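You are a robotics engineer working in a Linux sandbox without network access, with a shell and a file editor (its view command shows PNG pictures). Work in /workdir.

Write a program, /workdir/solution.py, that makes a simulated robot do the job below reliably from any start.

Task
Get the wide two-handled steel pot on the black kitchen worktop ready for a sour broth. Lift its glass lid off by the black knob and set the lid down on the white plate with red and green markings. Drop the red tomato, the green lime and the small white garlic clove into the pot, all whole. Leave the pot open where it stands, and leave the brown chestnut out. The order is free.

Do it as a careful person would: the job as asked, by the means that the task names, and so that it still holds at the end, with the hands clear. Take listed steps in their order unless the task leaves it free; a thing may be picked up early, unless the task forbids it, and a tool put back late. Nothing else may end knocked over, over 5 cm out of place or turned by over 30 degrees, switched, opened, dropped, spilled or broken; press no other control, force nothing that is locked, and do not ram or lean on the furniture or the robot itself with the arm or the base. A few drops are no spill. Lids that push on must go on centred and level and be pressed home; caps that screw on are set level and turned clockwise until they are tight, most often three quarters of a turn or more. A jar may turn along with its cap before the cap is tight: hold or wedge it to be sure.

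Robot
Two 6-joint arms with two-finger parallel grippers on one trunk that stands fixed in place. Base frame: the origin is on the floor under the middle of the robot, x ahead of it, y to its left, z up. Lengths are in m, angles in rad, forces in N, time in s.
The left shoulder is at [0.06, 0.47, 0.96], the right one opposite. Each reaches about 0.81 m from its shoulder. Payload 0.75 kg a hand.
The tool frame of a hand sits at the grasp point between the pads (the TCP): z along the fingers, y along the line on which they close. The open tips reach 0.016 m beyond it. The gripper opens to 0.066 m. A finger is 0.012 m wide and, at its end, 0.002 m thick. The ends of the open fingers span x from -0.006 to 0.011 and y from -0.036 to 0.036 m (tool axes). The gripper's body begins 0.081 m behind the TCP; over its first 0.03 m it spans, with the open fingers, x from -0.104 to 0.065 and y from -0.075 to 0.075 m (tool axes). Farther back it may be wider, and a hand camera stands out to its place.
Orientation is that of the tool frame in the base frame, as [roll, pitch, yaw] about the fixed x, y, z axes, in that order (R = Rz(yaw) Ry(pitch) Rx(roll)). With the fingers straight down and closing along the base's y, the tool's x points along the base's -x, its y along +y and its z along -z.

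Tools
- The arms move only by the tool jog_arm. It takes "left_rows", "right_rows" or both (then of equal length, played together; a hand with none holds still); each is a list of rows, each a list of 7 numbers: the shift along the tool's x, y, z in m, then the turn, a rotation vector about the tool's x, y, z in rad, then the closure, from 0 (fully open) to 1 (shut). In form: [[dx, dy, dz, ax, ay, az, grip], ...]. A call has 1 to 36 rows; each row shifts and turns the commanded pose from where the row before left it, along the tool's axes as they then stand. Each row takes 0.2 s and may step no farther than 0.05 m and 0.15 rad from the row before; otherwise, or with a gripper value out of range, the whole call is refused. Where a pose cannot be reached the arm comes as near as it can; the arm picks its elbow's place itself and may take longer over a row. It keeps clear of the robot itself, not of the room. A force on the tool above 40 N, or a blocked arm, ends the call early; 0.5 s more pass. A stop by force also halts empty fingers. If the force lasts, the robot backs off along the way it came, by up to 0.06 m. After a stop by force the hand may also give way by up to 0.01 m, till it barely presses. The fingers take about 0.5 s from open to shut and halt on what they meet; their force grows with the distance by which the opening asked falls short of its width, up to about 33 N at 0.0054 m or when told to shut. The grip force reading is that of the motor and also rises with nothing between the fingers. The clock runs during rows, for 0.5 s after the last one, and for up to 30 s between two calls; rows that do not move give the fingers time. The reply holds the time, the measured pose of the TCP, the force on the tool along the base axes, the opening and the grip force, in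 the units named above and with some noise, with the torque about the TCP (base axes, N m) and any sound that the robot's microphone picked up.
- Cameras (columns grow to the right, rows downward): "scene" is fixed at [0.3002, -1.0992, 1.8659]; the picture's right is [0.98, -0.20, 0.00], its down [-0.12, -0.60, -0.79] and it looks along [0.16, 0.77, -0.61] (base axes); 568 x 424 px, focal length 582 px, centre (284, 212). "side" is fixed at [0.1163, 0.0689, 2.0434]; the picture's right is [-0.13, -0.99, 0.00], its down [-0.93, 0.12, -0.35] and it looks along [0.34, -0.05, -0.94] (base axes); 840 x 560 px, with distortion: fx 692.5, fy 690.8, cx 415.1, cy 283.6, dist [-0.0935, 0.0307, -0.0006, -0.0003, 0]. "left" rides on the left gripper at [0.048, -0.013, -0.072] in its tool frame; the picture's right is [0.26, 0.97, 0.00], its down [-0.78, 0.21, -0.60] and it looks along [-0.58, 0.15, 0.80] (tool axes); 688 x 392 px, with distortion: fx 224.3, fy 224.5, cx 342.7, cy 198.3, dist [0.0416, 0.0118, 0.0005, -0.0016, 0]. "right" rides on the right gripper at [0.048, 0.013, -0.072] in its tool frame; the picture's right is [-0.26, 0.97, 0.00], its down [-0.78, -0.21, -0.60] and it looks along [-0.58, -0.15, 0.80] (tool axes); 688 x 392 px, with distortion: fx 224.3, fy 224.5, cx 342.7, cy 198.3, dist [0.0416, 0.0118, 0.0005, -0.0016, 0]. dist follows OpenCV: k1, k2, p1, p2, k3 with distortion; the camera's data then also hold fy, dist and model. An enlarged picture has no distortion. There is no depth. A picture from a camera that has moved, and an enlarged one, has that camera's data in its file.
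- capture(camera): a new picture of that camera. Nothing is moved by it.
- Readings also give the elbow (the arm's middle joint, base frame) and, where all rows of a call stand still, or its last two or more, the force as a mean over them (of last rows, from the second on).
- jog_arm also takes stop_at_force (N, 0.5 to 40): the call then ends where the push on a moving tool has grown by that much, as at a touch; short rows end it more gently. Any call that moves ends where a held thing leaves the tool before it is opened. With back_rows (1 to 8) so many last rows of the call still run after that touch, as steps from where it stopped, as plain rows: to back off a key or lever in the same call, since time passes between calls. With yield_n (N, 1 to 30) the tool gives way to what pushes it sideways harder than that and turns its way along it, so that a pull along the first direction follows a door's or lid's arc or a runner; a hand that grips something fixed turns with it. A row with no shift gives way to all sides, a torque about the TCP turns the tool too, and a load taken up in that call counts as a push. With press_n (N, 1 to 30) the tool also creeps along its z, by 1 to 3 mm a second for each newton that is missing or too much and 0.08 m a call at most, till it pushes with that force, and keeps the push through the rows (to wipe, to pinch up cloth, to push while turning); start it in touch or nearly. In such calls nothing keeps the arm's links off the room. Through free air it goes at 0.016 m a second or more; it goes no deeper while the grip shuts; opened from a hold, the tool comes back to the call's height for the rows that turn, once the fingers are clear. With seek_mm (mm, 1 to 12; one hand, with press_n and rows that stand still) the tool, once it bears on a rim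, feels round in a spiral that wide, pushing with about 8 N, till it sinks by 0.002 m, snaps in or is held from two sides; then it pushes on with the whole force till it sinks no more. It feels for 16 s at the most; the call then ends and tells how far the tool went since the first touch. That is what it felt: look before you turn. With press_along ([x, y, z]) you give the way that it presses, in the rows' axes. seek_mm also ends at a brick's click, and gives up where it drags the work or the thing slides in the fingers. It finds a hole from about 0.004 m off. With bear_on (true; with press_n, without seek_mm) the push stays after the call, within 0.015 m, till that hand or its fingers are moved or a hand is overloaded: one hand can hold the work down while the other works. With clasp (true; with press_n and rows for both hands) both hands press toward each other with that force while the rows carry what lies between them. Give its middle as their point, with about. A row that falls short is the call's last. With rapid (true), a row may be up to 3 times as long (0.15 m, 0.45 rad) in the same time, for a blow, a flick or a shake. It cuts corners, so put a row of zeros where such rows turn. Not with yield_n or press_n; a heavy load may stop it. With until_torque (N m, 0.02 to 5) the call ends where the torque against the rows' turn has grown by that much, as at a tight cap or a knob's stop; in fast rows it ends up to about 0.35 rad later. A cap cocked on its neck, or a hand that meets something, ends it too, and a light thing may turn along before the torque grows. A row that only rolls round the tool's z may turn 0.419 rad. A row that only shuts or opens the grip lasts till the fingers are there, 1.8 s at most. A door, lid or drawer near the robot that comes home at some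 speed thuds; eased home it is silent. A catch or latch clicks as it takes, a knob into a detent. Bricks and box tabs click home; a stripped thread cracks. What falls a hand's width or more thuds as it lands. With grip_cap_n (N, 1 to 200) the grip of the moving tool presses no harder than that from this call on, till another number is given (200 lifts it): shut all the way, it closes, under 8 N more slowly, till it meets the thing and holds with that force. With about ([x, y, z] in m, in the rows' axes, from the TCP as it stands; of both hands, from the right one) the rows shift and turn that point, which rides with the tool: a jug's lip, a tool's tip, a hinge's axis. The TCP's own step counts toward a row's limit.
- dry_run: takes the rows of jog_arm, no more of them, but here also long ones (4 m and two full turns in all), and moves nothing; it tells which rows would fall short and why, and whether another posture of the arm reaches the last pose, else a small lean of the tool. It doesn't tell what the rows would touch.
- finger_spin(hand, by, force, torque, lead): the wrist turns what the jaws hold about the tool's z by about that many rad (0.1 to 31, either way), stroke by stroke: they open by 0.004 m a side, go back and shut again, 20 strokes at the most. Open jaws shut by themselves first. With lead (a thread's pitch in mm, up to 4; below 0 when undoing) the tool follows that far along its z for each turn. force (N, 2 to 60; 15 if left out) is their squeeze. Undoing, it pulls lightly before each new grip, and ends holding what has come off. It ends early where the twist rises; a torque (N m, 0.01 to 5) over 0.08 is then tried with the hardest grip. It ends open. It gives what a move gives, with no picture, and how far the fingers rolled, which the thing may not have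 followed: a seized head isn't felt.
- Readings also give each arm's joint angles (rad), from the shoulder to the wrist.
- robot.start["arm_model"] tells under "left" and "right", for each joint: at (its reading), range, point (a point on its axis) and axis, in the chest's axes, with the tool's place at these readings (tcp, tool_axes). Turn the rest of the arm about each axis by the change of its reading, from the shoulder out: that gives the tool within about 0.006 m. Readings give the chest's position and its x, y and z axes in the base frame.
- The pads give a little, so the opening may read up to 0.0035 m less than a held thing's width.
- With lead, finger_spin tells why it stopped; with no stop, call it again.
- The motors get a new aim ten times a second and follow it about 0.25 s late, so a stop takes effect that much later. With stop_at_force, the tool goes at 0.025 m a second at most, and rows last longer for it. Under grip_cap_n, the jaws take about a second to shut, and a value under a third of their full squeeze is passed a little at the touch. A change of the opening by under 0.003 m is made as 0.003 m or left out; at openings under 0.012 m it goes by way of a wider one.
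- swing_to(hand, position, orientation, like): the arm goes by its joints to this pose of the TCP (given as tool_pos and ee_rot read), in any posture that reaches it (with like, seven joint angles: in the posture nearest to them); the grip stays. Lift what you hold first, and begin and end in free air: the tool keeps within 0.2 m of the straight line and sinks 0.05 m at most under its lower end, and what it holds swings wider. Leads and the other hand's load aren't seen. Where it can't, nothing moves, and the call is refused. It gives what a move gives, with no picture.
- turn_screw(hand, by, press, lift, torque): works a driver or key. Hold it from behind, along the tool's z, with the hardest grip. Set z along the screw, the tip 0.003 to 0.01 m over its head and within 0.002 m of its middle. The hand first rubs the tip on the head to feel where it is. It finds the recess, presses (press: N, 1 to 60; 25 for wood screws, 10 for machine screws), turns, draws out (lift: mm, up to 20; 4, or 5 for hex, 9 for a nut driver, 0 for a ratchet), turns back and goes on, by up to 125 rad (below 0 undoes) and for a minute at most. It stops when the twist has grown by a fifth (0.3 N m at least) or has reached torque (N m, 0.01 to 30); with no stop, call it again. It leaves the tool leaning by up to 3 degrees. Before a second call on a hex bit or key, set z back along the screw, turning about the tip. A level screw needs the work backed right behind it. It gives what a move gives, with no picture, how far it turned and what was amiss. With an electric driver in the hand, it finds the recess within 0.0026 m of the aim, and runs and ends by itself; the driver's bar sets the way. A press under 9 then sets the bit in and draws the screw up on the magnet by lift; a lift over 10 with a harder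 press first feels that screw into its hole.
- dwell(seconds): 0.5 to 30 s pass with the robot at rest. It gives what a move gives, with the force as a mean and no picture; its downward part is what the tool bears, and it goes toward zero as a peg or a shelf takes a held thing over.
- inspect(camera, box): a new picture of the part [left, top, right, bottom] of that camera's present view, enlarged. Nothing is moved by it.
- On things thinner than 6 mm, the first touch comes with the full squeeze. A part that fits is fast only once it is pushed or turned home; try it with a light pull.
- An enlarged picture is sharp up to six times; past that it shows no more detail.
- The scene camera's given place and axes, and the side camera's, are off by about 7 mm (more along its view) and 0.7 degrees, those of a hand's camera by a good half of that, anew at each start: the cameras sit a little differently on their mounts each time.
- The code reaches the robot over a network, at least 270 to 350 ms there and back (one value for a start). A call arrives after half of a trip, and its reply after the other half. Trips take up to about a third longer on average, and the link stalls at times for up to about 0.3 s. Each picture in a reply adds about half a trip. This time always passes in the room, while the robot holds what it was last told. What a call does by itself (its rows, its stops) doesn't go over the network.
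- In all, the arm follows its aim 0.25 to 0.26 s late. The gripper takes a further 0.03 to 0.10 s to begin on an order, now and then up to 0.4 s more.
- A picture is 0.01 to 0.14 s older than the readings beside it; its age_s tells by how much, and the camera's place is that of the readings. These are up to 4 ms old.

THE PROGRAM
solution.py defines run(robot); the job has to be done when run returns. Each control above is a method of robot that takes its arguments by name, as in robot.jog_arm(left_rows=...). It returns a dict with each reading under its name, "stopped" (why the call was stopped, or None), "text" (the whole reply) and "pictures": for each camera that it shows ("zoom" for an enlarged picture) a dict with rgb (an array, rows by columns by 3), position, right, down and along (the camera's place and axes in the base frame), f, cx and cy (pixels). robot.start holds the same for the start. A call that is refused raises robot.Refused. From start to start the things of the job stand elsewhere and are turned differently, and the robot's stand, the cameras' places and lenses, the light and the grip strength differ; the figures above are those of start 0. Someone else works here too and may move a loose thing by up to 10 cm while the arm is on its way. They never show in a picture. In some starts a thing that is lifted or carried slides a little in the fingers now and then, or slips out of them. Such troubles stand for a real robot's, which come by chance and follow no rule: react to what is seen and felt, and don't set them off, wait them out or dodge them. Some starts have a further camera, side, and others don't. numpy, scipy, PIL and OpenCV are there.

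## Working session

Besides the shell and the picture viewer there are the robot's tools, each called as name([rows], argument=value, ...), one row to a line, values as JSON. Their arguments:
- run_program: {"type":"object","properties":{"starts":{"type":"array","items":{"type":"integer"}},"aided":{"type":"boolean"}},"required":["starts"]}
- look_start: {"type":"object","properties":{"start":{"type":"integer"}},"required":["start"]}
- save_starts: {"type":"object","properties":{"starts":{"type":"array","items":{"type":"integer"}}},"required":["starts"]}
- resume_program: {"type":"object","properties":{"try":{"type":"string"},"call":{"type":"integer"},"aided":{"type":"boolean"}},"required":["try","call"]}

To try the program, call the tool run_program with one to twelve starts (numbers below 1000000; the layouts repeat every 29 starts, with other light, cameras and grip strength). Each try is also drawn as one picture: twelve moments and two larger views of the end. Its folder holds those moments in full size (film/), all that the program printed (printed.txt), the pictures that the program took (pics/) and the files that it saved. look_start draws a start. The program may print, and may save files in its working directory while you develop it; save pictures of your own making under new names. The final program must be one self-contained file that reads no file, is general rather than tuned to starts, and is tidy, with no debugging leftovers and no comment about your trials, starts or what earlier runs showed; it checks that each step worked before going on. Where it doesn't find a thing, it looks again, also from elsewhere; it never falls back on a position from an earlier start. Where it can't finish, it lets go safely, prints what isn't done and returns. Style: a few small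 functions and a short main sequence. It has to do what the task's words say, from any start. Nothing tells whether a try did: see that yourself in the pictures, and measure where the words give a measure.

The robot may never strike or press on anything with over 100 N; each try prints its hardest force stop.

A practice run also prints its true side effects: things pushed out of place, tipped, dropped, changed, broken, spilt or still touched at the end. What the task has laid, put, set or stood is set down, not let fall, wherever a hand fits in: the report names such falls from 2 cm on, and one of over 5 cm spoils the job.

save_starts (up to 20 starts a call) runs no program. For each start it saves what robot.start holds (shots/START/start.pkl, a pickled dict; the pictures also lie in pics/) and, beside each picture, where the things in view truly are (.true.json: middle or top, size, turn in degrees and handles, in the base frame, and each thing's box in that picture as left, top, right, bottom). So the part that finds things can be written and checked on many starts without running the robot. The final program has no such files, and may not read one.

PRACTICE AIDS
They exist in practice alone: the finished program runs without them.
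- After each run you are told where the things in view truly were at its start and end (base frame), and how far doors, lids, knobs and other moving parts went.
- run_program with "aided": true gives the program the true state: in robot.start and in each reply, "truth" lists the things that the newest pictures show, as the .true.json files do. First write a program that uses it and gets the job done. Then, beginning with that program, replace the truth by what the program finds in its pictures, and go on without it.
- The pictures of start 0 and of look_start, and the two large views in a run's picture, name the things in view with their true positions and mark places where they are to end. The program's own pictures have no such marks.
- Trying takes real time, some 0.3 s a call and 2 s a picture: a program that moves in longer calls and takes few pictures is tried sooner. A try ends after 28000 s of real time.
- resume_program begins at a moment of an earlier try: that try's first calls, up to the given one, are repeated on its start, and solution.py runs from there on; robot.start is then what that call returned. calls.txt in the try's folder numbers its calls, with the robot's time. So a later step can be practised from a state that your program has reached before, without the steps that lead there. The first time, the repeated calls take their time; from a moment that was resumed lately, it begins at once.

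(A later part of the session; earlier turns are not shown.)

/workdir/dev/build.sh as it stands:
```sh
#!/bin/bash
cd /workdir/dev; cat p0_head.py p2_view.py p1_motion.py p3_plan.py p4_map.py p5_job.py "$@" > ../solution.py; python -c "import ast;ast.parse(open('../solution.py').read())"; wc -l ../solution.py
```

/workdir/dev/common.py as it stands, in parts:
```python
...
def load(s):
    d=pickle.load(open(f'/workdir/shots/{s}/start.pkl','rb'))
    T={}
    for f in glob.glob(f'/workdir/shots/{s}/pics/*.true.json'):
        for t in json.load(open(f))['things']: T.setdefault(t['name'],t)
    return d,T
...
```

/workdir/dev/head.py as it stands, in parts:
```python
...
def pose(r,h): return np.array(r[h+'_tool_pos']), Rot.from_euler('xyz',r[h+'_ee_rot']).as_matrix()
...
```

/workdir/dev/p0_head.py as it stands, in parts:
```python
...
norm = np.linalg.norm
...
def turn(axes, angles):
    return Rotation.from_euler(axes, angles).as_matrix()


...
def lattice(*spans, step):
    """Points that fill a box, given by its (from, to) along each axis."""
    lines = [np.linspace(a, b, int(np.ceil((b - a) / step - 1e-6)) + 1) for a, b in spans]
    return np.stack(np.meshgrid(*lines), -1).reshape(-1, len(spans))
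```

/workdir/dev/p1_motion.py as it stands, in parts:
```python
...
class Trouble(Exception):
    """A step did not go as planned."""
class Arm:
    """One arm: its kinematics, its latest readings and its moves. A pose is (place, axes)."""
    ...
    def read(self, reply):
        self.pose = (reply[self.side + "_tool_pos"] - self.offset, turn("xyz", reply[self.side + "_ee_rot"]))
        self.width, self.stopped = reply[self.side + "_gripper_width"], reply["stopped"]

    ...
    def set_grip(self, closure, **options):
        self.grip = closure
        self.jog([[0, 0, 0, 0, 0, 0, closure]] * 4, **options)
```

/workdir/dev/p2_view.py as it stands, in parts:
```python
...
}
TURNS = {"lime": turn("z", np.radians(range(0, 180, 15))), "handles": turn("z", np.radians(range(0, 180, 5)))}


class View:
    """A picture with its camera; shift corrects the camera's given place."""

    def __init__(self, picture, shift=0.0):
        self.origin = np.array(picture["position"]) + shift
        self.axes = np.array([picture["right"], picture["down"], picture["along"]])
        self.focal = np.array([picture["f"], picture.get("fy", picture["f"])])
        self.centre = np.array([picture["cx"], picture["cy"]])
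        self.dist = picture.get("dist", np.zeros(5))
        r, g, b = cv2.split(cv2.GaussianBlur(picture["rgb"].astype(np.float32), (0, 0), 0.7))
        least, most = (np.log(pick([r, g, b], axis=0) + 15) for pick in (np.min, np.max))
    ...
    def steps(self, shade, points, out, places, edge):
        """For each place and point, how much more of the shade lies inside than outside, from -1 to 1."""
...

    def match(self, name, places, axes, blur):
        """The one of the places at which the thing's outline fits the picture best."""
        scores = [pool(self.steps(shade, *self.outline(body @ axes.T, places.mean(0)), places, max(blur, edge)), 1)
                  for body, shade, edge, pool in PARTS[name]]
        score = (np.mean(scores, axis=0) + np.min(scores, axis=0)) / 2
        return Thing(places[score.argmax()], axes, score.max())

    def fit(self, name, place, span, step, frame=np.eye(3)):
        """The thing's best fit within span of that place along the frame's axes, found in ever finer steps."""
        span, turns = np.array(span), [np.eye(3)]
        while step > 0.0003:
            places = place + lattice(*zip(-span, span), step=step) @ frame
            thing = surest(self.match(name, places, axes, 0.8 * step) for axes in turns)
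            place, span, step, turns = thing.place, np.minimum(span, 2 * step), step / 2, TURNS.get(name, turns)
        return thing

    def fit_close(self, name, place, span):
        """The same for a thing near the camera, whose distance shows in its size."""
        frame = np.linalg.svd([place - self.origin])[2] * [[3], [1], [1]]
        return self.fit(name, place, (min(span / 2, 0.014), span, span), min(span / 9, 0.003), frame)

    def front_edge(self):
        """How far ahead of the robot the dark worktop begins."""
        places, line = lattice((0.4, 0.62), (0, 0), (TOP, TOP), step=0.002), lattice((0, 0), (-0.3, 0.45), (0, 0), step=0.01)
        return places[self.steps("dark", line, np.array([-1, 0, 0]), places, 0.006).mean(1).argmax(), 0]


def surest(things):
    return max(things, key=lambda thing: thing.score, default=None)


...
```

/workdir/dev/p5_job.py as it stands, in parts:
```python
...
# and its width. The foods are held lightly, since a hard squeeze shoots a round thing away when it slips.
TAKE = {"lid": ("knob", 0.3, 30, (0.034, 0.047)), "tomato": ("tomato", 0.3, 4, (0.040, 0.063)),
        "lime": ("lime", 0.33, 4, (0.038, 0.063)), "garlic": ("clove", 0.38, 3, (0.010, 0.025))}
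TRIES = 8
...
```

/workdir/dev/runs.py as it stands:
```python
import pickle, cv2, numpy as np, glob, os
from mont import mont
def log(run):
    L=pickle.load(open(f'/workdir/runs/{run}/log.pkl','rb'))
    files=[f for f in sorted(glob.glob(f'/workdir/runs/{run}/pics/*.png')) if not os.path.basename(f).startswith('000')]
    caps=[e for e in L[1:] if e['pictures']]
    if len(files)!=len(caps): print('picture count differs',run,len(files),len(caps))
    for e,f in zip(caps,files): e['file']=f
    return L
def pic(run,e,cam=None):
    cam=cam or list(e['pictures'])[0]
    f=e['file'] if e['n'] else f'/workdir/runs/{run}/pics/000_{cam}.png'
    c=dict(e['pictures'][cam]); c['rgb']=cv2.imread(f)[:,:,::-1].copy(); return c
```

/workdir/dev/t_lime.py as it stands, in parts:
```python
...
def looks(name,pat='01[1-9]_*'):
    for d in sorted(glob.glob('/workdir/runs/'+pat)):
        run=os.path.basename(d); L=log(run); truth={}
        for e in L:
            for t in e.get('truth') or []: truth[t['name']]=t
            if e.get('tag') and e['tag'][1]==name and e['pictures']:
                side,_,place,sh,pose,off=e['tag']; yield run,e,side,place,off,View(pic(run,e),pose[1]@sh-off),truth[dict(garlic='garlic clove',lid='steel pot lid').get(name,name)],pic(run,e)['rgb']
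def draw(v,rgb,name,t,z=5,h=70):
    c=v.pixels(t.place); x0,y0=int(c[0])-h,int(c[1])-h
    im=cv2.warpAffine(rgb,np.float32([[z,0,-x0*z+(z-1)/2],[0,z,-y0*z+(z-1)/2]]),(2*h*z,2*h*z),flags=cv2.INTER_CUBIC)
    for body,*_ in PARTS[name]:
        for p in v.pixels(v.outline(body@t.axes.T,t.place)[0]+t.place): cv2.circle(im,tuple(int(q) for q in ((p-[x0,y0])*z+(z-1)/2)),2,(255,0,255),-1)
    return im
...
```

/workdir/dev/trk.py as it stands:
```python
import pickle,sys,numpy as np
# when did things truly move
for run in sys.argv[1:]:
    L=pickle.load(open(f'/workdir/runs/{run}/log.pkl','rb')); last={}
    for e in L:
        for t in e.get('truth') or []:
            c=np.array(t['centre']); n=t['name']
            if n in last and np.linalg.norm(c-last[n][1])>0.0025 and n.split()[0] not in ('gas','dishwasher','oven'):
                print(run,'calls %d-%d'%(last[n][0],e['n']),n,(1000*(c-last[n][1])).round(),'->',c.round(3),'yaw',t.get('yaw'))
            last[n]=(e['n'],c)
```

```bash
cd /workdir/dev; python t_slide.py 019; python trk.py 019_start555 | grep garlic; awk '/STEP right garlic/{n++} n==1' ../runs/019_start555/notes.txt | grep -v " see " | cut -c1-200; echo; awk '/STEP right lid/{n++} n>=1 && n<=2' ../runs/019_start24/notes.txt | grep -v -E " see (to|lim|gar|che)" | cut -c1-200 | head -40
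```

```text
uns/019_start111 l lime call 58 at [ 7.  1. -6.] -> [  4.  -0. -10.] w [41.5 42.2 41.5 41.1] f 8.9
uns/019_start111 r lime call 79 at [ 6. -2. -2.] -> [ 2. -1. -6.] w [51.3 52.  52.  52. ] f 8.1
uns/019_start111 r tomato call 124 at [ 7. -4. -1.] -> [ 4. -3. -6.] w [51.3 52.  52.  52. ] f 7.8
runs/019_start24 r ot lid call 31 at [25. -7. 10.] -> [ 21. -13.   7.] w [42.  42.  42.  41.8] f 33.1
runs/019_start24 r lime call 171 at [-1. -2.  0.] -> [-3. -2. -3.] w [54.1 55.  55.  55. ] f 8.9
runs/019_start33 l  clove call 121 at [-1. -1.  6.] -> [-2. -1.  4.] w [16.3 16.7 17.1 17.1] f 8.7
runs/019_start33 r ot lid call 22 at [17.  5. 10.] -> [22. -3. 10.] w [42.6 42.2 42.2 42.2] f 32.9
uns/019_start333 r ot lid call 22 at [22. 12. 15.] -> [28. 12. 17.] w [40.5 40.5 40.5 40.5] f 32.5
uns/019_start333 r tomato call 46 at [-2.  6. -4.] -> [0. 5. 2.] w [51.  51.7 51.7 51.7] f 7.6
uns/019_start444 r ot lid call 21 at [ 32. -11.  11.] -> [26. -5. 10.] w [39.3 39.3 39.3 39.4] f 33.3
runs/019_start53 r tomato call 125 at [ 7. -4.  3.] -> [ 4. -2.  1.] w [53.  53.9 53.7 53.9] f 9.2
uns/019_start555 r ot lid call 22 at [16.  4.  7.] -> [21. -2.  7.] w [41.3 41.3 41.3 41.3] f 33.5
/019_start900009 l lime call 47 at [-2.  7.  3.] -> [12. 14.  3.] w [41.7 42.1 42.1 42.1] f 8.6
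/019_start900009 l  clove call 95 at [12.  4. 15.] -> [19. 12. 16.] w [16.  16.4 16.4 16.4] f 8.5
019_start555 calls 109-110 garlic clove [54. 29.  0.] -> [0.733 0.392 0.931] yaw 63.0
019_start555 calls 110-111 garlic clove [ 8.  4. -3.] -> [0.741 0.396 0.928] yaw 143.0
019_start555 calls 124-125 garlic clove [0. 4. 0.] -> [0.741 0.4   0.928] yaw 146.0
019_start555 calls 126-127 garlic clove [-29.   0. 114.] -> [0.713 0.4   1.042] yaw 146.0
019_start555 calls 127-128 garlic clove [-179. -383.   12.] -> [0.534 0.017 1.054] yaw 107.0
019_start555 calls 128-129 garlic clove [  10.   -2. -109.] -> [0.544 0.015 0.945] yaw 108.0
019_start555 calls 129-130 garlic clove [  3.   0. -17.] -> [0.547 0.015 0.928] yaw 108.0
019_start555 calls 148-149 garlic clove [-2. -8.  1.] -> [0.546 0.007 0.928] yaw 108.0
019_start555 calls 149-150 garlic clove [-2.  2.  0.] -> [0.544 0.009 0.928] yaw 115.0
019_start555 calls 150-151 garlic clove [ 12. -17.  -1.] -> [ 0.556 -0.008  0.927] yaw -8.0
019_start555 calls 151-152 garlic clove [-10.  -8.   0.] -> [ 0.546 -0.016  0.927] yaw 35.0
019_start555 calls 167-168 garlic clove [ -4.  -3. 108.] -> [ 0.542 -0.02   1.036] yaw -4.0
019_start555 calls 168-169 garlic clove [-1. -3. 17.] -> [ 0.541 -0.023  1.053] yaw -5.0
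019_start555 calls 169-170 garlic clove [  88. -156.  -11.] -> [ 0.629 -0.179  1.042] yaw -16.0
019_start555 calls 172-173 garlic clove [ 15.  10. -49.] -> [ 0.644 -0.17   0.992] yaw -18.0
019_start555 calls 173-174 garlic clove [ -1.   0. -61.] -> [ 0.643 -0.17   0.931] yaw -17.0
[136] STEP right garlic goal None tilt 39 bend 0.71 room 0.031 front 0.478 cpu 0.3
[137]   move r travel [0.483, -0.041, 1.12] err [-0.2, -2.2, -0.1] bend 0.71 sag [2, 14, 11, -16, 2, 6] w 0.0661
[138]   move r travel [0.483, -0.041, 1.033] err [1.7, -0.3, -0.6] bend 1.03 sag [-3, 17, 9, -2, 0, 2] w 0.0661
[141] LOOK clove [0.556, 0.031, 0.901] score 0.65 range 0.237 from guess [14.8, 15.5, -26.4] ('from truth', [8.3, 16.2, -22.4])
[141]    offset [22.8, 8.7, -32.5]
[142]   move r settle [0.51, -0.015, 0.986] err [-0.8, 2.0, 1.2] bend 0.80 sag [1, 21, -3, -10, 9, 5] w 0.0661
[143] LOOK clove [0.541, 0.012, 0.939] score 0.48 range 0.140 from guess [-0.6, -3.5, 12.2] ('from truth', [-7.1, -2.7, 16.2])
[143]    offset [22.2, 5.2, -20.2]
[144]   move r settle [0.522, -0.003, 0.965] err [-0.9, -0.8, -1.1] bend 0.73 sag [1, 15, 13, -9, -2, 1] w 0.0661
[145] LOOK clove [0.54, 0.015, 0.93] score 0.45 range 0.121 from guess [-1.8, -0.5, 3.0] ('from truth', [-8.3, 0.2, 7.0])
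[145]    offset [20.5, 4.7, -17.2]
[146]   move r settle [0.537, 0.011, 0.939] err [2.0, -1.5, 10.4] bend 0.55 sag [-1, 6, -2, -16, 15, 10] w 0.0658
[147]   move r settle [0.537, 0.011, 0.939] err [3.7, 0.7, 9.7] bend 0.56 sag [-3, -1, -12, -19, 6, 8] w 0.0661
[148]   move r settle [0.537, 0.011, 0.939] err [2.6, 0.2, 9.5] bend 0.57 sag [-5, -13, -11, -21, -5, -12] w 0.0661
[149] GRIP right 1.0 w 0.0000 [0.54, 0.008, 0.951]
[150] GRIP right 1.0 w 0.0000 [0.537, 0.011, 0.951]
[151] GRIP right 0.0 w 0.0655 [0.524, 0.023, 0.95]
[152]   move r travel [0.478, -0.024, 1.12] err [-4.3, 6.4, -27.8] bend 0.58 sag [5, 23, -2, -17, 9, 14] w 0.0661
[153]   move r travel [0.36, -0.475, 1.187] err [-6.8, 0.2, 9.6] bend 1.82 sag [3, -11, 3, -10, 2, 1] w 0.0661

[8] STEP right lid goal [0.67, -0.411, 0.989] tilt 58 bend 0.74 room 0.034 front 0.532 cpu 0.0
[9]   move r travel [0.559, -0.18, 1.12] err [-0.7, 0.4, -2.2] bend 1.28 sag [5, 19, 9, -22, -2, 25] w 0.0660
[10]   move r travel [0.559, -0.18, 1.055] err [1.9, -1.8, -0.1] bend 1.44 sag [0, 22, 2, -22, 7, 16] w 0.0660
[12]   see pot NONE 
[12]   see lid ([0.662, -0.12, 1.052], 0.61, [5.7, 6.0, 0.0]) 
[12]   see plate ([0.67, -0.411, 0.942], 0.59, [5.1, 6.5, 0.0]) 
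[13] LOOK knob [0.701, -0.091, 1.047] score 0.40 range 0.255 from guess [39.9, 28.7, -5.0] ('from truth', [45.0, 34.7, -5.0])
[13]    offset [39.9, 28.7, -5.0]
[14]   move r travel [0.521, -0.21, 1.12] err [0.0, 0.7, 3.0] bend 1.28 sag [1, 21, -2, -22, 7, 9] w 0.0660
[15]   move r travel [0.34, -0.498, 1.175] err [-5.0, 4.7, 5.6] bend 1.83 sag [14, -6, 8, -17, -5, 16] w 0.0660
[17]   see lid ([0.661, -0.12, 1.052], 0.61, [5.1, 6.0, 0.0]) 
[17]   see plate ([0.67, -0.411, 0.942], 0.6, [5.0, 6.5, 0.0]) 
[17]   see pot NONE 
[17] STEP right lid goal [0.67, -0.411, 0.989] tilt 66 bend 0.41 room 0.022 front 0.532 cpu 0.0
[18]   move r travel [0.548, -0.158, 1.12] err [-1.2, -1.2, -2.2] bend 1.14 sag [3, 17, 13, -23, 6, 13] w 0.0660
[19]   move r travel [0.548, -0.158, 1.055] err [2.6, -2.5, -1.9] bend 1.28 sag [-2, 22, 12, -33, 5, 23] w 0.0660
[21]   see pot NONE 
[21]   see plate ([0.67, -0.411, 0.942], 0.59, [4.6, 6.0, 0.0]) 
[21]   see lid ([0.662, -0.12, 1.052], 0.56, [6.0, 5.7, 0.0]) 
[22] LOOK knob [0.618, -0.146, 1.059] score 0.45 range 0.158 from guess [-42.6, -25.8, 7.0] ('from truth', [-37.5, -19.8, 7.0])
[22]    offset [-2.7, 2.9, 2.0]
[23]   move r settle [0.605, -0.139, 1.055] err [-1.7, 3.7, 1.7] bend 1.23 sag [4, 22, 6, -20, 9, 17] w 0.0660
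[24] LOOK knob [0.66, -0.122, 1.051] score 0.42 range 0.146 from guess [-1.0, -1.8, -1.1] ('from truth', [4.0, 4.2, -1.1])
[24]    offset [-3.7, 1.1, 0.9]
[25]   move r settle [0.631, -0.13, 1.055] err [0.9, -0.8, -1.1] bend 1.10 sag [3, 24, 6, -28, 8, 17] w 0.0660
[26] LOOK knob [0.656, -0.121, 1.051] score 0.40 range 0.114 from guess [-4.8, -1.0, -1.3] ('from truth', [0.3, 5.0, -1.3])
[26]    offset [-8.5, 0.1, -0.4]
[27]   move r settle [0.662, -0.12, 1.055] err [0.3, -0.1, -0.2] bend 0.93 sag [1, 25, 2, -10, 10, -5] w 0.0660
[28] GRIP right 1.0 w 0.0420 [0.664, -0.12, 1.055]
[29] GRIP right 1.0 w 0.0420 [0.664, -0.12, 1.055]
[30]   move r settle [0.662, -0.12, 1.095] err [-0.2, 3.3, -9.7] bend 0.82 sag [6, 39, 1, -8, 14, -2] w 0.0420
[31]   move r settle [0.662, -0.12, 1.095] err [0.6, -0.2, 4.5] bend 0.81 sag [7, 38, -4, -27, 13, 6] w 0.0420
[32]   move r carry [0.671, -0.411, 1.095] err [-1.6, -5.0, 5.4] bend 1.32 sag [1, 24, 8, -5, -1, -7] w 0.0420
[34]   see plate ([0.67, -0.411, 0.942], 0.49, [4.6, 6.0, 0.0]) 
[35]   move r settle [0.671, -0.411, 1.012] err [1.0, -2.1, 1.7] bend 1.46 sag [-1, 23, 2, -34, -5, 20] w 0.0420
[36]   move r set_down [0.671, -0.411, 0.986] err [0.2, -0.2, 5.6] bend 1.50 sag [-2, 15, 0, -32, -3, 13] w 0.0418
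[37] GRIP right 0.0 w 0.0660 [0.671, -0.411, 0.989]
[38]   move r set_down [0.671, -0.411, 1.06] err [0.1, -0.0, -1.1] bend 1.39 sag [-1, 16, 7, 0, -12, -7] w 0.0660
[39]   move r travel [0.671, -0.411, 1.12] err [-1.3, 1.1, 0.1] bend 1.25 sag [1, 14, 3, -25, -1, 16] w 0.0660
[40]   move r travel [0.388, -0.47, 1.17] err [-6.4, 2.7, 5.5] bend 1.82 sag [5, -11, 6, -15, 6, 7] w 0.0660
```

```bash
cd /workdir/dev; cat t_lime.py | head -50; cat common.py; ls ../runs/019_start24/pics | head -20; sed -n 12,14p ../runs/019_start24/calls.txt
```

```text
from runs import *
import sys
exec(''.join(open(f).read() for f in ('p0_head.py','p2_view.py')))
np.set_printoptions(linewidth=200,suppress=True)
def looks(name,pat='01[1-9]_*'):
    for d in sorted(glob.glob('/workdir/runs/'+pat)):
        run=os.path.basename(d); L=log(run); truth={}
        for e in L:
            for t in e.get('truth') or []: truth[t['name']]=t
            if e.get('tag') and e['tag'][1]==name and e['pictures']:
                side,_,place,sh,pose,off=e['tag']; yield run,e,side,place,off,View(pic(run,e),pose[1]@sh-off),truth[dict(garlic='garlic clove',lid='steel pot lid').get(name,name)],pic(run,e)['rgb']
def draw(v,rgb,name,t,z=5,h=70):
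    c=v.pixels(t.place); x0,y0=int(c[0])-h,int(c[1])-h
    im=cv2.warpAffine(rgb,np.float32([[z,0,-x0*z+(z-1)/2],[0,z,-y0*z+(z-1)/2]]),(2*h*z,2*h*z),flags=cv2.INTER_CUBIC)
    for body,*_ in PARTS[name]:
        for p in v.pixels(v.outline(body@t.axes.T,t.place)[0]+t.place): cv2.circle(im,tuple(int(q) for q in ((p-[x0,y0])*z+(z-1)/2)),2,(255,0,255),-1)
    return im
if __name__=='__main__':
    ims=[]
    for run,e,side,place,off,v,T,rgb in looks('lime'):
        if norm(place-v.origin)<0.135:
            t=v.fit_close('lime',place,0.012); u=unit((place-[.06,.47 if side=='left' else -.47,0])*LEVEL)
            err=(t.place+off-T['centre'])@u*1000; yaw=np.degrees(bearing(t.axes[:,0]))
            im=draw(v,rgb,'lime',t,z=2,h=80); cv2.putText(im,'%s %.1f yaw %.0f/%.0f'%(run[4:],err,yaw,T['yaw']%180),(4,16),0,0.5,(255,255,0),1); ims.append(im)
    ims+= [0*ims[0]]*(-len(ims)%4)
    cv2.imwrite('/tmp/m.png',np.vstack([np.hstack(ims[i:i+4]) for i in range(0,len(ims),4)])[:,:,::-1])
import pickle, json, glob, os, numpy as np
def load(s):
    d=pickle.load(open(f'/workdir/shots/{s}/start.pkl','rb'))
    T={}
    for f in glob.glob(f'/workdir/shots/{s}/pics/*.true.json'):
        for t in json.load(open(f))['things']: T.setdefault(t['name'],t)
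    return d,T
def starts():
    return sorted(int(x) for x in os.listdir('/workdir/shots'))
000_left.json
000_left.png
000_right.json
000_right.png
000_scene.json
000_scene.png
000_side.json
000_side.png
002_left.json
002_left.png
005_right.json
005_right.png
006_side.json
006_side.png
007_scene.json
007_scene.png
008_side.json
008_side.png
009_scene.json
009_scene.png
12 24.7 s capture
13 26.6 s capture
14 28.7 s jog_arm
```

```bash
cd /workdir/dev; cat > t_one.py <<'E'
from t_lime import *
ims=[]
for name,shape,pat,calls in (('lid','knob','019_start24',(13,22)),('garlic','clove','019_start555',(121,123,125,141,143,145))):
    for run,e,side,place,off,v,T,rgb in looks(name,pat):
        if e['n'] in calls:
            r=norm(place-v.origin); t=v.fit_close(shape,place,0.05 if r>0.18 else 0.018)
            im=draw(v,rgb,shape,t,z=4,h=40); cv2.putText(im,'%d %s %.2f'%(e['n'],(1000*(t.place-place)).round(),t.score),(4,16),0,0.5,(255,255,0),1); ims.append(im)
ims+= [0*ims[0]]*(-len(ims)%4)
cv2.imwrite('/tmp/m.png',np.vstack([np.hstack(ims[i:i+4]) for i in range(0,len(ims),4)])[:,:,::-1])
E
python t_one.py
```

```text
(no output)
```

View /tmp/m.png

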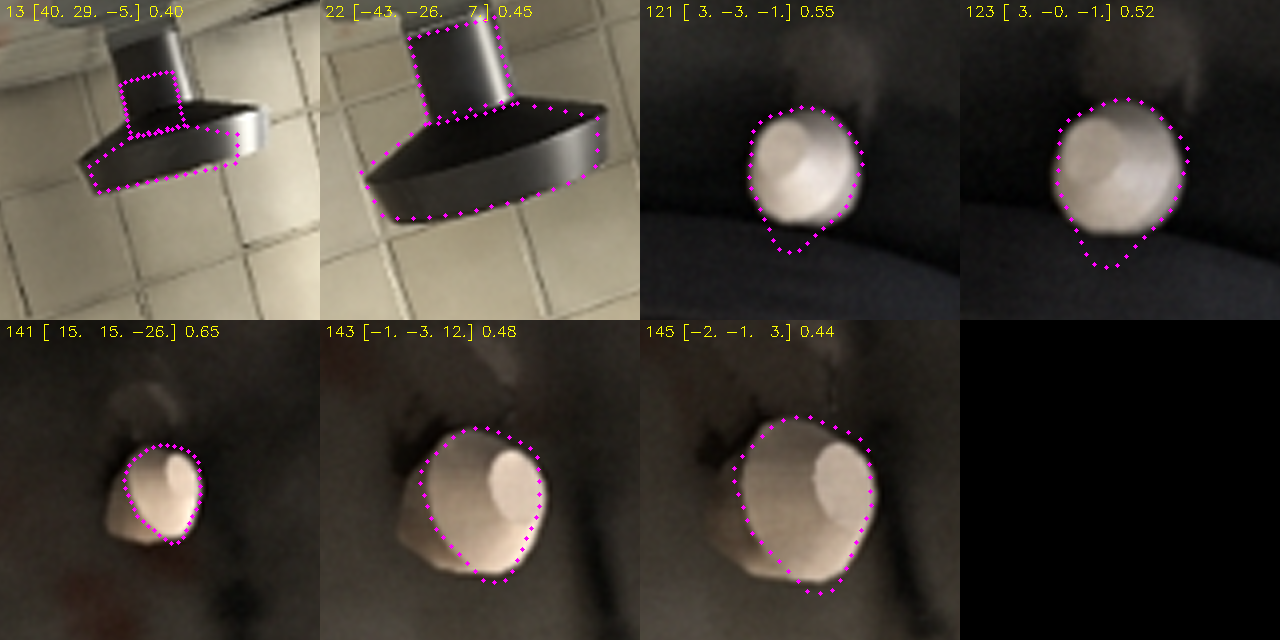

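```bash
cd /workdir/dev; cat runs.py | head -20; python - <<'E'
s=open('p2_view.py').read()
s=s.replace('''TURNS = {"lime": turn("z", np.radians(range(0, 180, 15))), "handles": turn("z", np.radians(range(0, 180, 5)))}''',
'''TURNS = {"lime": turn("z", np.radians(range(0, 180, 15))), "handles": turn("z", np.radians(range(0, 180, 5))),
         "clove": turn("ZY", np.radians([(0, 0)] + [(heading, 98) for heading in range(0, 360, 20)]))}''')
s=s.replace('''    def match(self, name, places, axes, blur):
        """The one of the places at which the thing's outline fits the picture best."""''','''    def match(self, name, places, axes, blur, handicaps):
        """The one of the places at which the thing's outline fits the picture best."""''')
s=s.replace('''np.min(scores, axis=0)) / 2
''','''np.min(scores, axis=0)) / 2 - handicaps
''')
s=s.replace('''    def fit(self, name, place, span, step, frame=np.eye(3)):
        """The thing's best fit within span of that place along the frame's axes, found in ever finer steps."""
        span, turns = np.array(span), [np.eye(3)]
        while step > 0.0003:
            places = place + lattice(*zip(-span, span), step=step) @ frame
            thing = surest(self.match(name, places, axes, 0.8 * step) for axes in turns)
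            place, span, step, turns = thing.place, np.minimum(span, 2 * step), step / 2, TURNS.get(name, turns)
        return thing
''','''    def fit(self, name, guess, span, step, frame=np.eye(3), pull=0.0):
        """The thing's best fit within span of a guess along the frame's axes, found in ever finer steps."""
        place, span, turns = guess, np.array(span), TURNS.get(name, [np.eye(3)])[::4]
        while step > 0.0003:
            places = place + lattice(*zip(-span, span), step=step) @ frame
            handicaps = pull * ((places - guess) @ frame[0]) ** 2
            thing = surest(self.match(name, places, axes, 0.8 * step, handicaps) for axes in turns)
            place, span, step, turns = thing.place, np.minimum(span, 2 * step), step / 2, TURNS.get(name, turns)
        return thing
''')
s=s.replace("min(span / 9, 0.003), frame)","min(span / 9, 0.003), frame, PULL)")
s=s.replace("\n\nclass View:","PULL = 0\n\n\nclass View:")
open('p2_view.py','w').write(s)
E
cat > t_close.py <<'E'
from t_lime import *
import t_lime,time
SH={'lid':'knob','garlic':'clove','lime':'lime','tomato':'tomato'}
name=sys.argv[1]; pulls=[float(x) for x in sys.argv[2].split(',')]
seqs={}; 
for run,e,side,place,off,v,T,rgb in looks(name,sys.argv[3] if len(sys.argv)>3 else '01[2-9]_*'):
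    key=(run,side,tuple(place.round(4))); seqs.setdefault(key,[]).append((e['n'],place,off,v,T))
res={p:[] for p in pulls}; t0=time.time()
for key,seq in seqs.items():
    if len(seq)!=3 and not(key[0]=='019_start24'): continue
    for p in pulls:
        t_lime.PULL=p
        out=[]; guess=seq[0][1]+seq[0][2]          # robot frame
        for (n,place,off,v,T),span in zip(seq,(0.05,0.018,0.012)):
            t=v.fit_close(SH[name],guess-off,span); guess=t.place+off; out.append((guess,t.score,np.degrees(np.arccos(t.axes[2,2])),T['centre'][2]))
        if len(out)<3: print(key[0],p,'single',(1000*(out[0][0]-seq[0][1]-seq[0][2])).round(),round(out[0][1],2)); continue
        if min(o[1] for o in out)<0.25: continue
        d0=1000*norm(out[2][0]-seq[0][1]-seq[0][2]); d=[1000*norm(o[0]-out[2][0]) for o in out[:2]]
        res[p].append((d0,*d,*[o[1] for o in out]))
        if d[0]>16 or d[1]>7 or (name=='garlic' and (max(o[2] for o in out)>0 or out[0][3]<0.93)): print(key[0],key[1],seq[0][0],'pull',p,'guess off %.0f first %.0f second %.0f'%(d0,*d),[round(float(o[1]),2) for o in out],[int(o[2]) for o in out],out[0][3])
for p in pulls:
    r=np.array(res[p]); print(name,'pull',p,len(r),'mean',r.mean(0).round(2),'max',r.max(0).round(2)[:3],'min score',r.min(0)[3:].round(2))
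print(time.time()-t0)
E
export OMP_NUM_THREADS=1 OPENBLAS_NUM_THREADS=1; (python t_close.py lid 0,3,8 > /tmp/a.txt 2>&1 &  python t_close.py garlic 0,3,8 '01[4-9]_*' > /tmp/b.txt 2>&1; wait); cat /tmp/a.txt /tmp/b.txt
```

```text
import pickle, cv2, numpy as np, glob, os
from mont import mont
def log(run):
    L=pickle.load(open(f'/workdir/runs/{run}/log.pkl','rb'))
    files=[f for f in sorted(glob.glob(f'/workdir/runs/{run}/pics/*.png')) if not os.path.basename(f).startswith('000')]
    caps=[e for e in L[1:] if e['pictures']]
    if len(files)!=len(caps): print('picture count differs',run,len(files),len(caps))
    for e,f in zip(caps,files): e['file']=f
    return L
def pic(run,e,cam=None):
    cam=cam or list(e['pictures'])[0]
    f=e['file'] if e['n'] else f'/workdir/runs/{run}/pics/000_{cam}.png'
    c=dict(e['pictures'][cam]); c['rgb']=cv2.imread(f)[:,:,::-1].copy(); return c
Traceback (most recent call last):
  File "/workdir/dev/t_close.py", line 6, in <module>
    for run,e,side,place,off,v,T,rgb in looks(name,sys.argv[3] if len(sys.argv)>3 else '01[2-9]_*'):
                                        ~~~~~^^^^^^^^^^^^^^^^^^^^^^^^^^^^^^^^^^^^^^^^^^^^^^^^^^^^^^
  File "/workdir/dev/t_lime.py", line 7, in looks
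    run=os.path.basename(d); L=log(run); truth={}
                               ~~~^^^^^
  File "/workdir/dev/runs.py", line 4, in log
    L=pickle.load(open(f'/workdir/runs/{run}/log.pkl','rb'))
                  ~~~~^^^^^^^^^^^^^^^^^^^^^^^^^^^^^^^^^^^^^
FileNotFoundError: [Errno 2] No such file or directory: '/workdir/runs/016_start900009/log.pkl'
Traceback (most recent call last):
  File "/workdir/dev/t_close.py", line 6, in <module>
    for run,e,side,place,off,v,T,rgb in looks(name,sys.argv[3] if len(sys.argv)>3 else '01[2-9]_*'):
                                        ~~~~~^^^^^^^^^^^^^^^^^^^^^^^^^^^^^^^^^^^^^^^^^^^^^^^^^^^^^^
  File "/workdir/dev/t_lime.py", line 7, in looks
    run=os.path.basename(d); L=log(run); truth={}
                               ~~~^^^^^
  File "/workdir/dev/runs.py", line 4, in log
    L=pickle.load(open(f'/workdir/runs/{run}/log.pkl','rb'))
                  ~~~~^^^^^^^^^^^^^^^^^^^^^^^^^^^^^^^^^^^^^
FileNotFoundError: [Errno 2] No such file or directory: '/workdir/runs/016_start900009/log.pkl'
```

```bash
cd /workdir/dev; sed -i "s#sorted(glob.glob('/workdir/runs/'+pat)):#map(os.path.dirname,sorted(glob.glob('/workdir/runs/'+pat+'/log.pkl'))):#" t_lime.py
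export OMP_NUM_THREADS=1 OPENBLAS_NUM_THREADS=1; (python t_close.py lid 0,3,8 > /tmp/a.txt 2>&1 &  python t_close.py garlic 0,3,8 '01[4-9]_*' > /tmp/b.txt 2>&1; wait); cat /tmp/a.txt /tmp/b.txt
```

```text
014_start30 right 13 pull 0.0 guess off 14 first 19 second 2 [0.41, 0.4, 0.35] [0, 0, 0] 1.028
019_start24 right 13 pull 0.0 guess off 5 first 53 second 5 [0.4, 0.45, 0.42] [0, 0, 0] 1.028
019_start444 right 13 pull 0.0 guess off 18 first 6 second 7 [0.43, 0.37, 0.38] [0, 0, 0] 1.028
lid pull 0.0 46 mean [11.69  7.32  2.05  0.44  0.41  0.39] max [31.47 52.8   7.47] min score [0.39 0.37 0.34]
lid pull 3.0 46 mean [11.67  5.98  1.9   0.43  0.41  0.39] max [31.47 15.05  6.46] min score [0.39 0.37 0.34]
lid pull 8.0 46 mean [11.59  5.47  2.03  0.43  0.41  0.39] max [31.47 12.57  6.46] min score [0.39 0.37 0.34]
65.78976011276245
019_start24 right 116 pull 8.0 guess off 8 first 3 second 8 [0.63, 0.55, 0.44] [0, 0, 0] 0.931
019_start555 left 119 pull 0.0 guess off 10 first 10 second 3 [0.72, 0.7, 0.68] [98, 98, 98] 0.928
019_start555 left 119 pull 3.0 guess off 10 first 10 second 3 [0.72, 0.7, 0.68] [98, 98, 98] 0.928
019_start555 left 119 pull 8.0 guess off 11 first 11 second 4 [0.72, 0.7, 0.68] [98, 98, 98] 0.928
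019_start555 right 141 pull 0.0 guess off 3 first 6 second 17 [0.67, 0.52, 0.51] [98, 98, 98] 0.927
019_start555 right 141 pull 3.0 guess off 3 first 6 second 1 [0.67, 0.55, 0.51] [98, 98, 98] 0.927
019_start555 right 141 pull 8.0 guess off 3 first 6 second 2 [0.67, 0.55, 0.51] [98, 98, 98] 0.927
019_start555 right 160 pull 0.0 guess off 16 first 5 second 1 [0.68, 0.62, 0.57] [98, 98, 98] 0.927
019_start555 right 160 pull 3.0 guess off 16 first 5 second 2 [0.68, 0.62, 0.57] [98, 98, 98] 0.927
019_start555 right 160 pull 8.0 guess off 16 first 5 second 2 [0.67, 0.63, 0.57] [98, 98, 98] 0.927
garlic pull 0.0 53 mean [6.85 5.47 2.39 0.7  0.67 0.62] max [24.52 11.37 17.11] min score [0.6  0.52 0.41]
garlic pull 3.0 53 mean [6.87 5.11 2.1  0.7  0.67 0.62] max [24.69 11.37  5.06] min score [0.6  0.52 0.41]
garlic pull 8.0 53 mean [6.87 4.93 2.3  0.7  0.67 0.62] max [24.69 10.57  8.03] min score [0.6  0.51 0.41]
264.06492924690247
```

```bash
cd /workdir/dev; python - <<'E'
s=open('p2_view.py').read()
s=s.replace("PULL = 0\n","\n")
s=s.replace("frame=np.eye(3), pull=0.0):","frame=np.eye(3)):")
s=s.replace("            handicaps = pull * ((places - guess) @ frame[0]) ** 2\n","            handicaps = 3 * ((places - guess) @ frame[2]) ** 2\n")
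a=s.index("    def fit_close"); b=s.index("    def front_edge")
s=s[:a]+'''    def fit_close(self, name, guess, span):
        """The same for a thing near the camera. Its distance shows only in its size, so there the guess counts too."""
        frame = np.linalg.svd([guess - self.origin])[2][::-1] * [[1], [1], [3]]
        return self.fit(name, guess, (span, span, min(span / 2, 0.014)), min(span / 9, 0.003), frame)

'''+s[b:]
open('p2_view.py','w').write(s)
E
sed -n 22,30p p2_view.py; export OMP_NUM_THREADS=1 OPENBLAS_NUM_THREADS=1; (python t_close.py lime 3 '01[4-9]_*' > /tmp/a.txt 2>&1 &  (python t_close.py tomato 3 '01[4-9]_*'; python t_close.py lid 3 '01[4-9]_*') > /tmp/b.txt 2>&1; wait); cat /tmp/a.txt /tmp/b.txt; grep -h "see garlic" ../runs/019_start555/notes.txt | cut -c1-100
```

```text
# and whether the contrast counts along most of its outline, all round, or by how it varies.
PARTS = {
    "tomato": [(lathe((12, -23), (22, -17), (29, -1), (25.5, 14), (8, 22)), "red", 0, mostly)],
    "lime": [(lathe(*np.multiply(OVAL, (24.4, 23.6)), stretch=1.19), "green", 0, mostly)],
    "garlic": [(CLOVE, "white", 0, mostly), (CLOVE, "white", 0.008, np.min)],
    "clove": [(CLOVE, "light", 0, mostly)],
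    "chestnut": [(lathe(*np.multiply(OVAL, (13, 9))), "brown", 0.007, np.mean)],
    "plate": [(lathe((102, 0)), "light", 0.005, mostly), (lathe((62, -8)), "tint", 0.02, np.std)],
    "lid": [(CAP, "dark", 0.006, np.mean), (lathe((95, -47)), "light", 0.007, mostly)],
019_start53 right 71 pull 3.0 guess off 13 first 10 second 8 [0.51, 0.47, 0.38] [0, 0, 0] 0.943
lime pull 3.0 51 mean [7.73 4.54 2.03 0.62 0.58 0.52] max [19.67 11.06  8.01] min score [0.46 0.42 0.36]
48.175103187561035
019_start222 left 38 pull 3.0 guess off 9 first 9 second 7 [0.53, 0.46, 0.45] [0, 0, 0] 0.944
019_start33 right 39 pull 3.0 guess off 4 first 10 second 7 [0.49, 0.43, 0.39] [0, 0, 0] 0.944
019_start444 left 40 pull 3.0 guess off 11 first 10 second 7 [0.59, 0.52, 0.5] [0, 0, 0] 0.944
tomato pull 3.0 39 mean [6.87 6.18 2.88 0.54 0.49 0.44] max [17.45 12.19  7.29] min score [0.45 0.42 0.35]
8.839983940124512
lid pull 3.0 36 mean [10.89  6.34  1.96  0.43  0.41  0.39] max [20.65 15.05  6.46] min score [0.39 0.37 0.34]
14.719879388809204
[8]   see garlic ([0.674, 0.368, 0.927], 0.71, [-4.9, 4.6, 0.0]) 
[12]   see garlic ([0.674, 0.367, 0.927], 0.71, [-4.9, 4.1, 0.0]) 
[33]   see garlic ([0.674, 0.367, 0.927], 0.71, [-4.9, 4.1, 0.0]) 
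[37]   see garlic ([0.674, 0.367, 0.927], 0.71, [-4.9, 4.1, 0.0]) 
[57]   see garlic ([0.674, 0.367, 0.927], 0.71, [-4.9, 4.1, 0.0]) 
[61]   see garlic ([0.673, 0.376, 0.927], 0.64, [-5.9, 13.0, 0.0]) 
[80]   see garlic ([0.674, 0.367, 0.927], 0.71, [-4.9, 4.1, 0.0]) 
[84]   see garlic ([0.674, 0.367, 0.927], 0.71, [-4.9, 4.1, 0.0]) 
[103]   see garlic ([0.674, 0.367, 0.927], 0.71, [-4.9, 4.1, 0.0]) 
[107]   see garlic ([0.674, 0.367, 0.927], 0.71, [-4.9, 4.1, 0.0]) 
[114]   see garlic ([0.735, 0.4, 0.927], 0.7, [-5.7, 4.2, 3.0]) 
[118]   see garlic ([0.735, 0.4, 0.927], 0.7, [-5.7, 4.2, 3.0]) 
[136]   see garlic ([0.541, 0.016, 0.927], 0.66, [-6.5, 0.8, 4.0]) 
[140]   see garlic ([0.54, 0.016, 0.927], 0.64, [-8.0, 1.3, 4.0]) 
[155]   see garlic ([0.54, -0.017, 0.927], 0.66, [-5.5, -1.3, 4.0]) 
[159]   see garlic ([0.54, -0.017, 0.927], 0.64, [-5.5, -0.8, 4.0]) 
[179]   see garlic NONE in pot
```

```bash
cd /workdir/runs; cat 01[0-9]_*/notes.txt | grep LOOK | awk '{for(i=1;i<=NF;i++) if($i=="score") print $3, $(i+1)}' | sort -k1,1 -k2,2n | awk '{n[$1]++; if(n[$1]<=22) s[$1]=s[$1]" "$2} END{for(k in s) print k, n[k], s[k]}'; cat 01[2-9]_*/notes.txt | grep " see " | grep -v NONE | grep -v "in pot" | sed -E 's/.*see ([a-z]+) \(\[[^]]*\], ([0-9.]+).*/\1 \2/' | sort -k1,1 -k2,2n | awk '{n[$1]++; if(n[$1]<=22) s[$1]=s[$1]" "$2} END{for(k in s) print k, n[k], s[k]}'
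```

```text
lime 231  0.36 0.38 0.38 0.41 0.42 0.42 0.42 0.43 0.43 0.43 0.44 0.44 0.44 0.44 0.44 0.44 0.44 0.45 0.46 0.46 0.46 0.46
clove 242  0.09 0.13 0.14 0.15 0.26 0.28 0.37 0.39 0.41 0.42 0.42 0.43 0.45 0.45 0.45 0.45 0.46 0.47 0.48 0.49 0.50 0.51
tomato 195  0.04 0.05 0.07 0.10 0.10 0.12 0.14 0.16 0.19 0.32 0.33 0.34 0.35 0.36 0.37 0.37 0.38 0.38 0.39 0.39 0.39 0.39
knob 154  0.34 0.34 0.35 0.35 0.35 0.36 0.36 0.36 0.36 0.36 0.37 0.37 0.37 0.37 0.37 0.37 0.37 0.37 0.37 0.38 0.38 0.38
lime 367  0.39 0.41 0.43 0.46 0.51 0.54 0.55 0.55 0.55 0.55 0.55 0.55 0.56 0.56 0.56 0.57 0.57 0.58 0.58 0.58 0.58 0.58
tomato 261  0.41 0.45 0.45 0.47 0.53 0.54 0.56 0.57 0.57 0.57 0.57 0.57 0.57 0.57 0.57 0.57 0.57 0.57 0.57 0.58 0.58 0.58
lid 556  0.35 0.39 0.39 0.39 0.41 0.41 0.41 0.41 0.41 0.41 0.41 0.42 0.44 0.44 0.44 0.45 0.45 0.45 0.45 0.45 0.45 0.45
plate 493  0.37 0.37 0.37 0.37 0.37 0.37 0.37 0.37 0.37 0.37 0.37 0.37 0.37 0.37 0.37 0.37 0.37 0.37 0.37 0.38 0.38 0.38
pot 600  0.25 0.26 0.27 0.27 0.27 0.27 0.27 0.27 0.28 0.28 0.28 0.28 0.28 0.28 0.28 0.28 0.28 0.28 0.28 0.28 0.28 0.28
garlic 451  0.51 0.51 0.52 0.53 0.54 0.54 0.54 0.55 0.55 0.55 0.55 0.55 0.55 0.56 0.56 0.57 0.57 0.57 0.57 0.57 0.57 0.57
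chestnut 555  0.67 0.67 0.68 0.68 0.68 0.68 0.68 0.68 0.68 0.68 0.68 0.68 0.68 0.68 0.69 0.69 0.69 0.69 0.69 0.69 0.69 0.69
```

```bash
cd /workdir/runs; grep -E "LOOK clove.*score 0\.(2|3|4[0-3])|LOOK tomato.*score 0\.(19|3[0-4])" 01[0-9]_*/notes.txt | cut -c1-190; echo; for f in 01[2-9]_*/notes.txt; do grep -m1 "see plate" $f | sed -E 's/.*see plate (\(\[[^]]*\], )?([0-9.N]+).*/\2/'; done | sort | tr '\n' ' '; echo;  for f in 01[2-9]_*/notes.txt; do grep -m1 "see lid" $f | sed -E 's/.*see lid (\(\[[^]]*\], )?([0-9.N]+).*/\2/'; done | sort | tr '\n' ' '; grep -c "see plate NONE" 01[2-9]_*/notes.txt | grep -v ":0"
```

```text
011_start22/notes.txt:[107] LOOK tomato [0.628, -0.043, 0.943] score 0.34 range 0.118 from guess [-0.8, -1.2, -0.2] ('from truth', [-12.5, -3.7, -0.2])
011_start26/notes.txt:[162] LOOK clove [0.517, 0.051, 0.903] score 0.39 range 0.240 from guess [-14.4, 36.9, -23.8] ('from truth', [-25.1, 42.6, 899.2])
011_start26/notes.txt:[164] LOOK clove [0.512, 0.015, 0.932] score 0.28 range 0.141 from guess [-19.4, 0.9, 5.4] ('from truth', [-30.1, 6.6, 928.4])
013_start17/notes.txt:[149] LOOK tomato [0.522, 0.018, 0.944] score 0.32 range 0.115 from guess [1.2, -0.9, 0.7] ('from truth', [-14.8, -4.4, 0.7])
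013_start8/notes.txt:[76] LOOK tomato [0.539, 0.078, 0.944] score 0.33 range 0.110 from guess [-0.1, -1.1, 0.9] ('from truth', [-2.1, 13.4, 0.9])
015_start234567/notes.txt:[127] LOOK clove [0.537, 0.055, 0.926] score 0.42 range 0.120 from guess [-0.4, 0.2, -0.9] ('from truth', [6.7, 0.0, -0.9])
019_start111/notes.txt:[39] LOOK tomato [0.634, 0.148, 0.941] score 0.19 range 0.097 from guess [-42.3, 31.7, -1.8] ('from truth', [15.2, 6.6, -1.8])
019_start111/notes.txt:[165] LOOK clove [0.581, 0.023, 0.927] score 0.41 range 0.118 from guess [-0.3, 0.6, -0.3] ('from truth', [2.4, 5.3, -0.3])
019_start222/notes.txt:[86] LOOK clove [0.626, 0.49, 0.955] score 0.26 range 0.121 from guess [-9.2, 4.9, 28.4] ('from truth', [-78.8, 15.4, 28.4])
019_start234567/notes.txt:[132] LOOK clove [0.532, 0.077, 0.926] score 0.42 range 0.120 from guess [-0.2, -0.1, -0.6] ('from truth', [1.9, 1.9, -0.6])
019_start555/notes.txt:[110] LOOK clove [0.693, 0.387, 0.942] score 0.37 range 0.156 from guess [18.5, 20.3, 15.0] ('from truth', [-40.3, -4.6, 15.0])
019_start555/notes.txt:[164] LOOK clove [0.54, -0.017, 0.929] score 0.43 range 0.123 from guess [-0.0, 0.0, 2.0] ('from truth', [-5.5, -1.3, 6.0])

0.46 0.49 0.51 0.53 0.55 0.55 0.56 0.56 0.57 0.57 0.57 0.57 0.57 0.57 0.57 0.58 0.58 0.58 0.58 0.58 0.58 0.58 0.58 0.58 0.58 0.59 0.59 0.59 0.59 0.59 0.59 0.59 0.6 0.6 0.6 0.6 0.6 0.6 0.61 0.61 0.61 0.61 0.61 0.62 0.62 0.64 
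0.39 0.53 0.53 0.55 0.55 0.55 0.55 0.55 0.56 0.57 0.58 0.58 0.59 0.59 0.6 0.6 0.6 0.61 0.61 0.61 0.61 0.62 0.62 0.62 0.62 0.63 0.63 0.63 0.63 0.63 0.63 0.63 0.63 0.64 0.64 0.64 0.65 0.65 0.66 0.66 0.67 0.67 0.68 0.68 0.68 0.7 013_start15/notes.txt:1
013_start17/notes.txt:15
013_start19/notes.txt:7
013_start53/notes.txt:13
013_start6/notes.txt:1
013_start8/notes.txt:5
014_start33/notes.txt:11
014_start42/notes.txt:7
015_start123456/notes.txt:11
015_start345678/notes.txt:7
015_start40004/notes.txt:1
015_start50005/notes.txt:7
019_start111/notes.txt:6
019_start33/notes.txt:11
019_start444/notes.txt:7
```

```bash
cd /workdir/dev; sed -i 's/"tomato": ("tomato", 0.3, 4/"tomato": ("tomato", 0.25, 4/; s/"lime": ("lime", 0.33, 4/"lime": ("lime", 0.27, 4/; s/("clove", 0.38, 3/("clove", 0.34, 3/' p5_job.py
cat > fault.py <<'E'

def hook(R):
    import json, glob
    pot = np.array(R.truth['steel pot']['centre'][:2]); best = (9, 0)
    for s in range(29):
        for f in glob.glob('/workdir/shots/%d/pics/*side.true.json' % s):
            for t in json.load(open(f))['things']:
                if t['name'] == 'breakfast plate': best = min(best, (norm(np.array(t['centre']) - R.truth['breakfast plate']['centre']) + sum(norm(np.array(u['centre'][:2]) - pot) for u in json.load(open(f))['things'] if u['name'] == 'steel pot'), s))
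    faults = list(FAULTS.get(best[1], [])); print('layout', best[1], faults)
    move = Arm.move
    def move2(self, pose, *a, **k):
        hit = [f for f in faults if f[0] == self.holds]
        if hit and sys._getframe(1).f_code.co_name == 'carry':
            faults.remove(hit[0]); _, how, part = hit[0]
            if part: move(self, (self.pose[0] + part * (pose[0] - self.pose[0]), pose[1]), *a, **k)
            if how == 'abort': raise Trouble('made-up abort')
            self.set_grip(0.0); self.set_grip(1.0)
        return move(self, pose, *a, **k)
    Arm.move = move2
E
cat > faults1.py <<'E'
FAULTS = {0: [('lid', 'lose', 0), ('tomato', 'abort', 0.6), ('garlic', 'lose', 0.4)],
          1: [('lid', 'lose', 0.12), ('lime', 'lose', 0.3)],
          2: [('lid', 'lose', 0.3)],
          5: [('lid', 'lose', 0.55)],
          9: [('lid', 'lose', 0.85), ('garlic', 'lose', 0.75)],
          16: [('lid', 'abort', 0.7), ('tomato', 'lose', 0.0), ('lime', 'lose', 0.9)]}
E
./build.sh rec.py fault.py faults1.py
```

```text
832 ../solution.py
```

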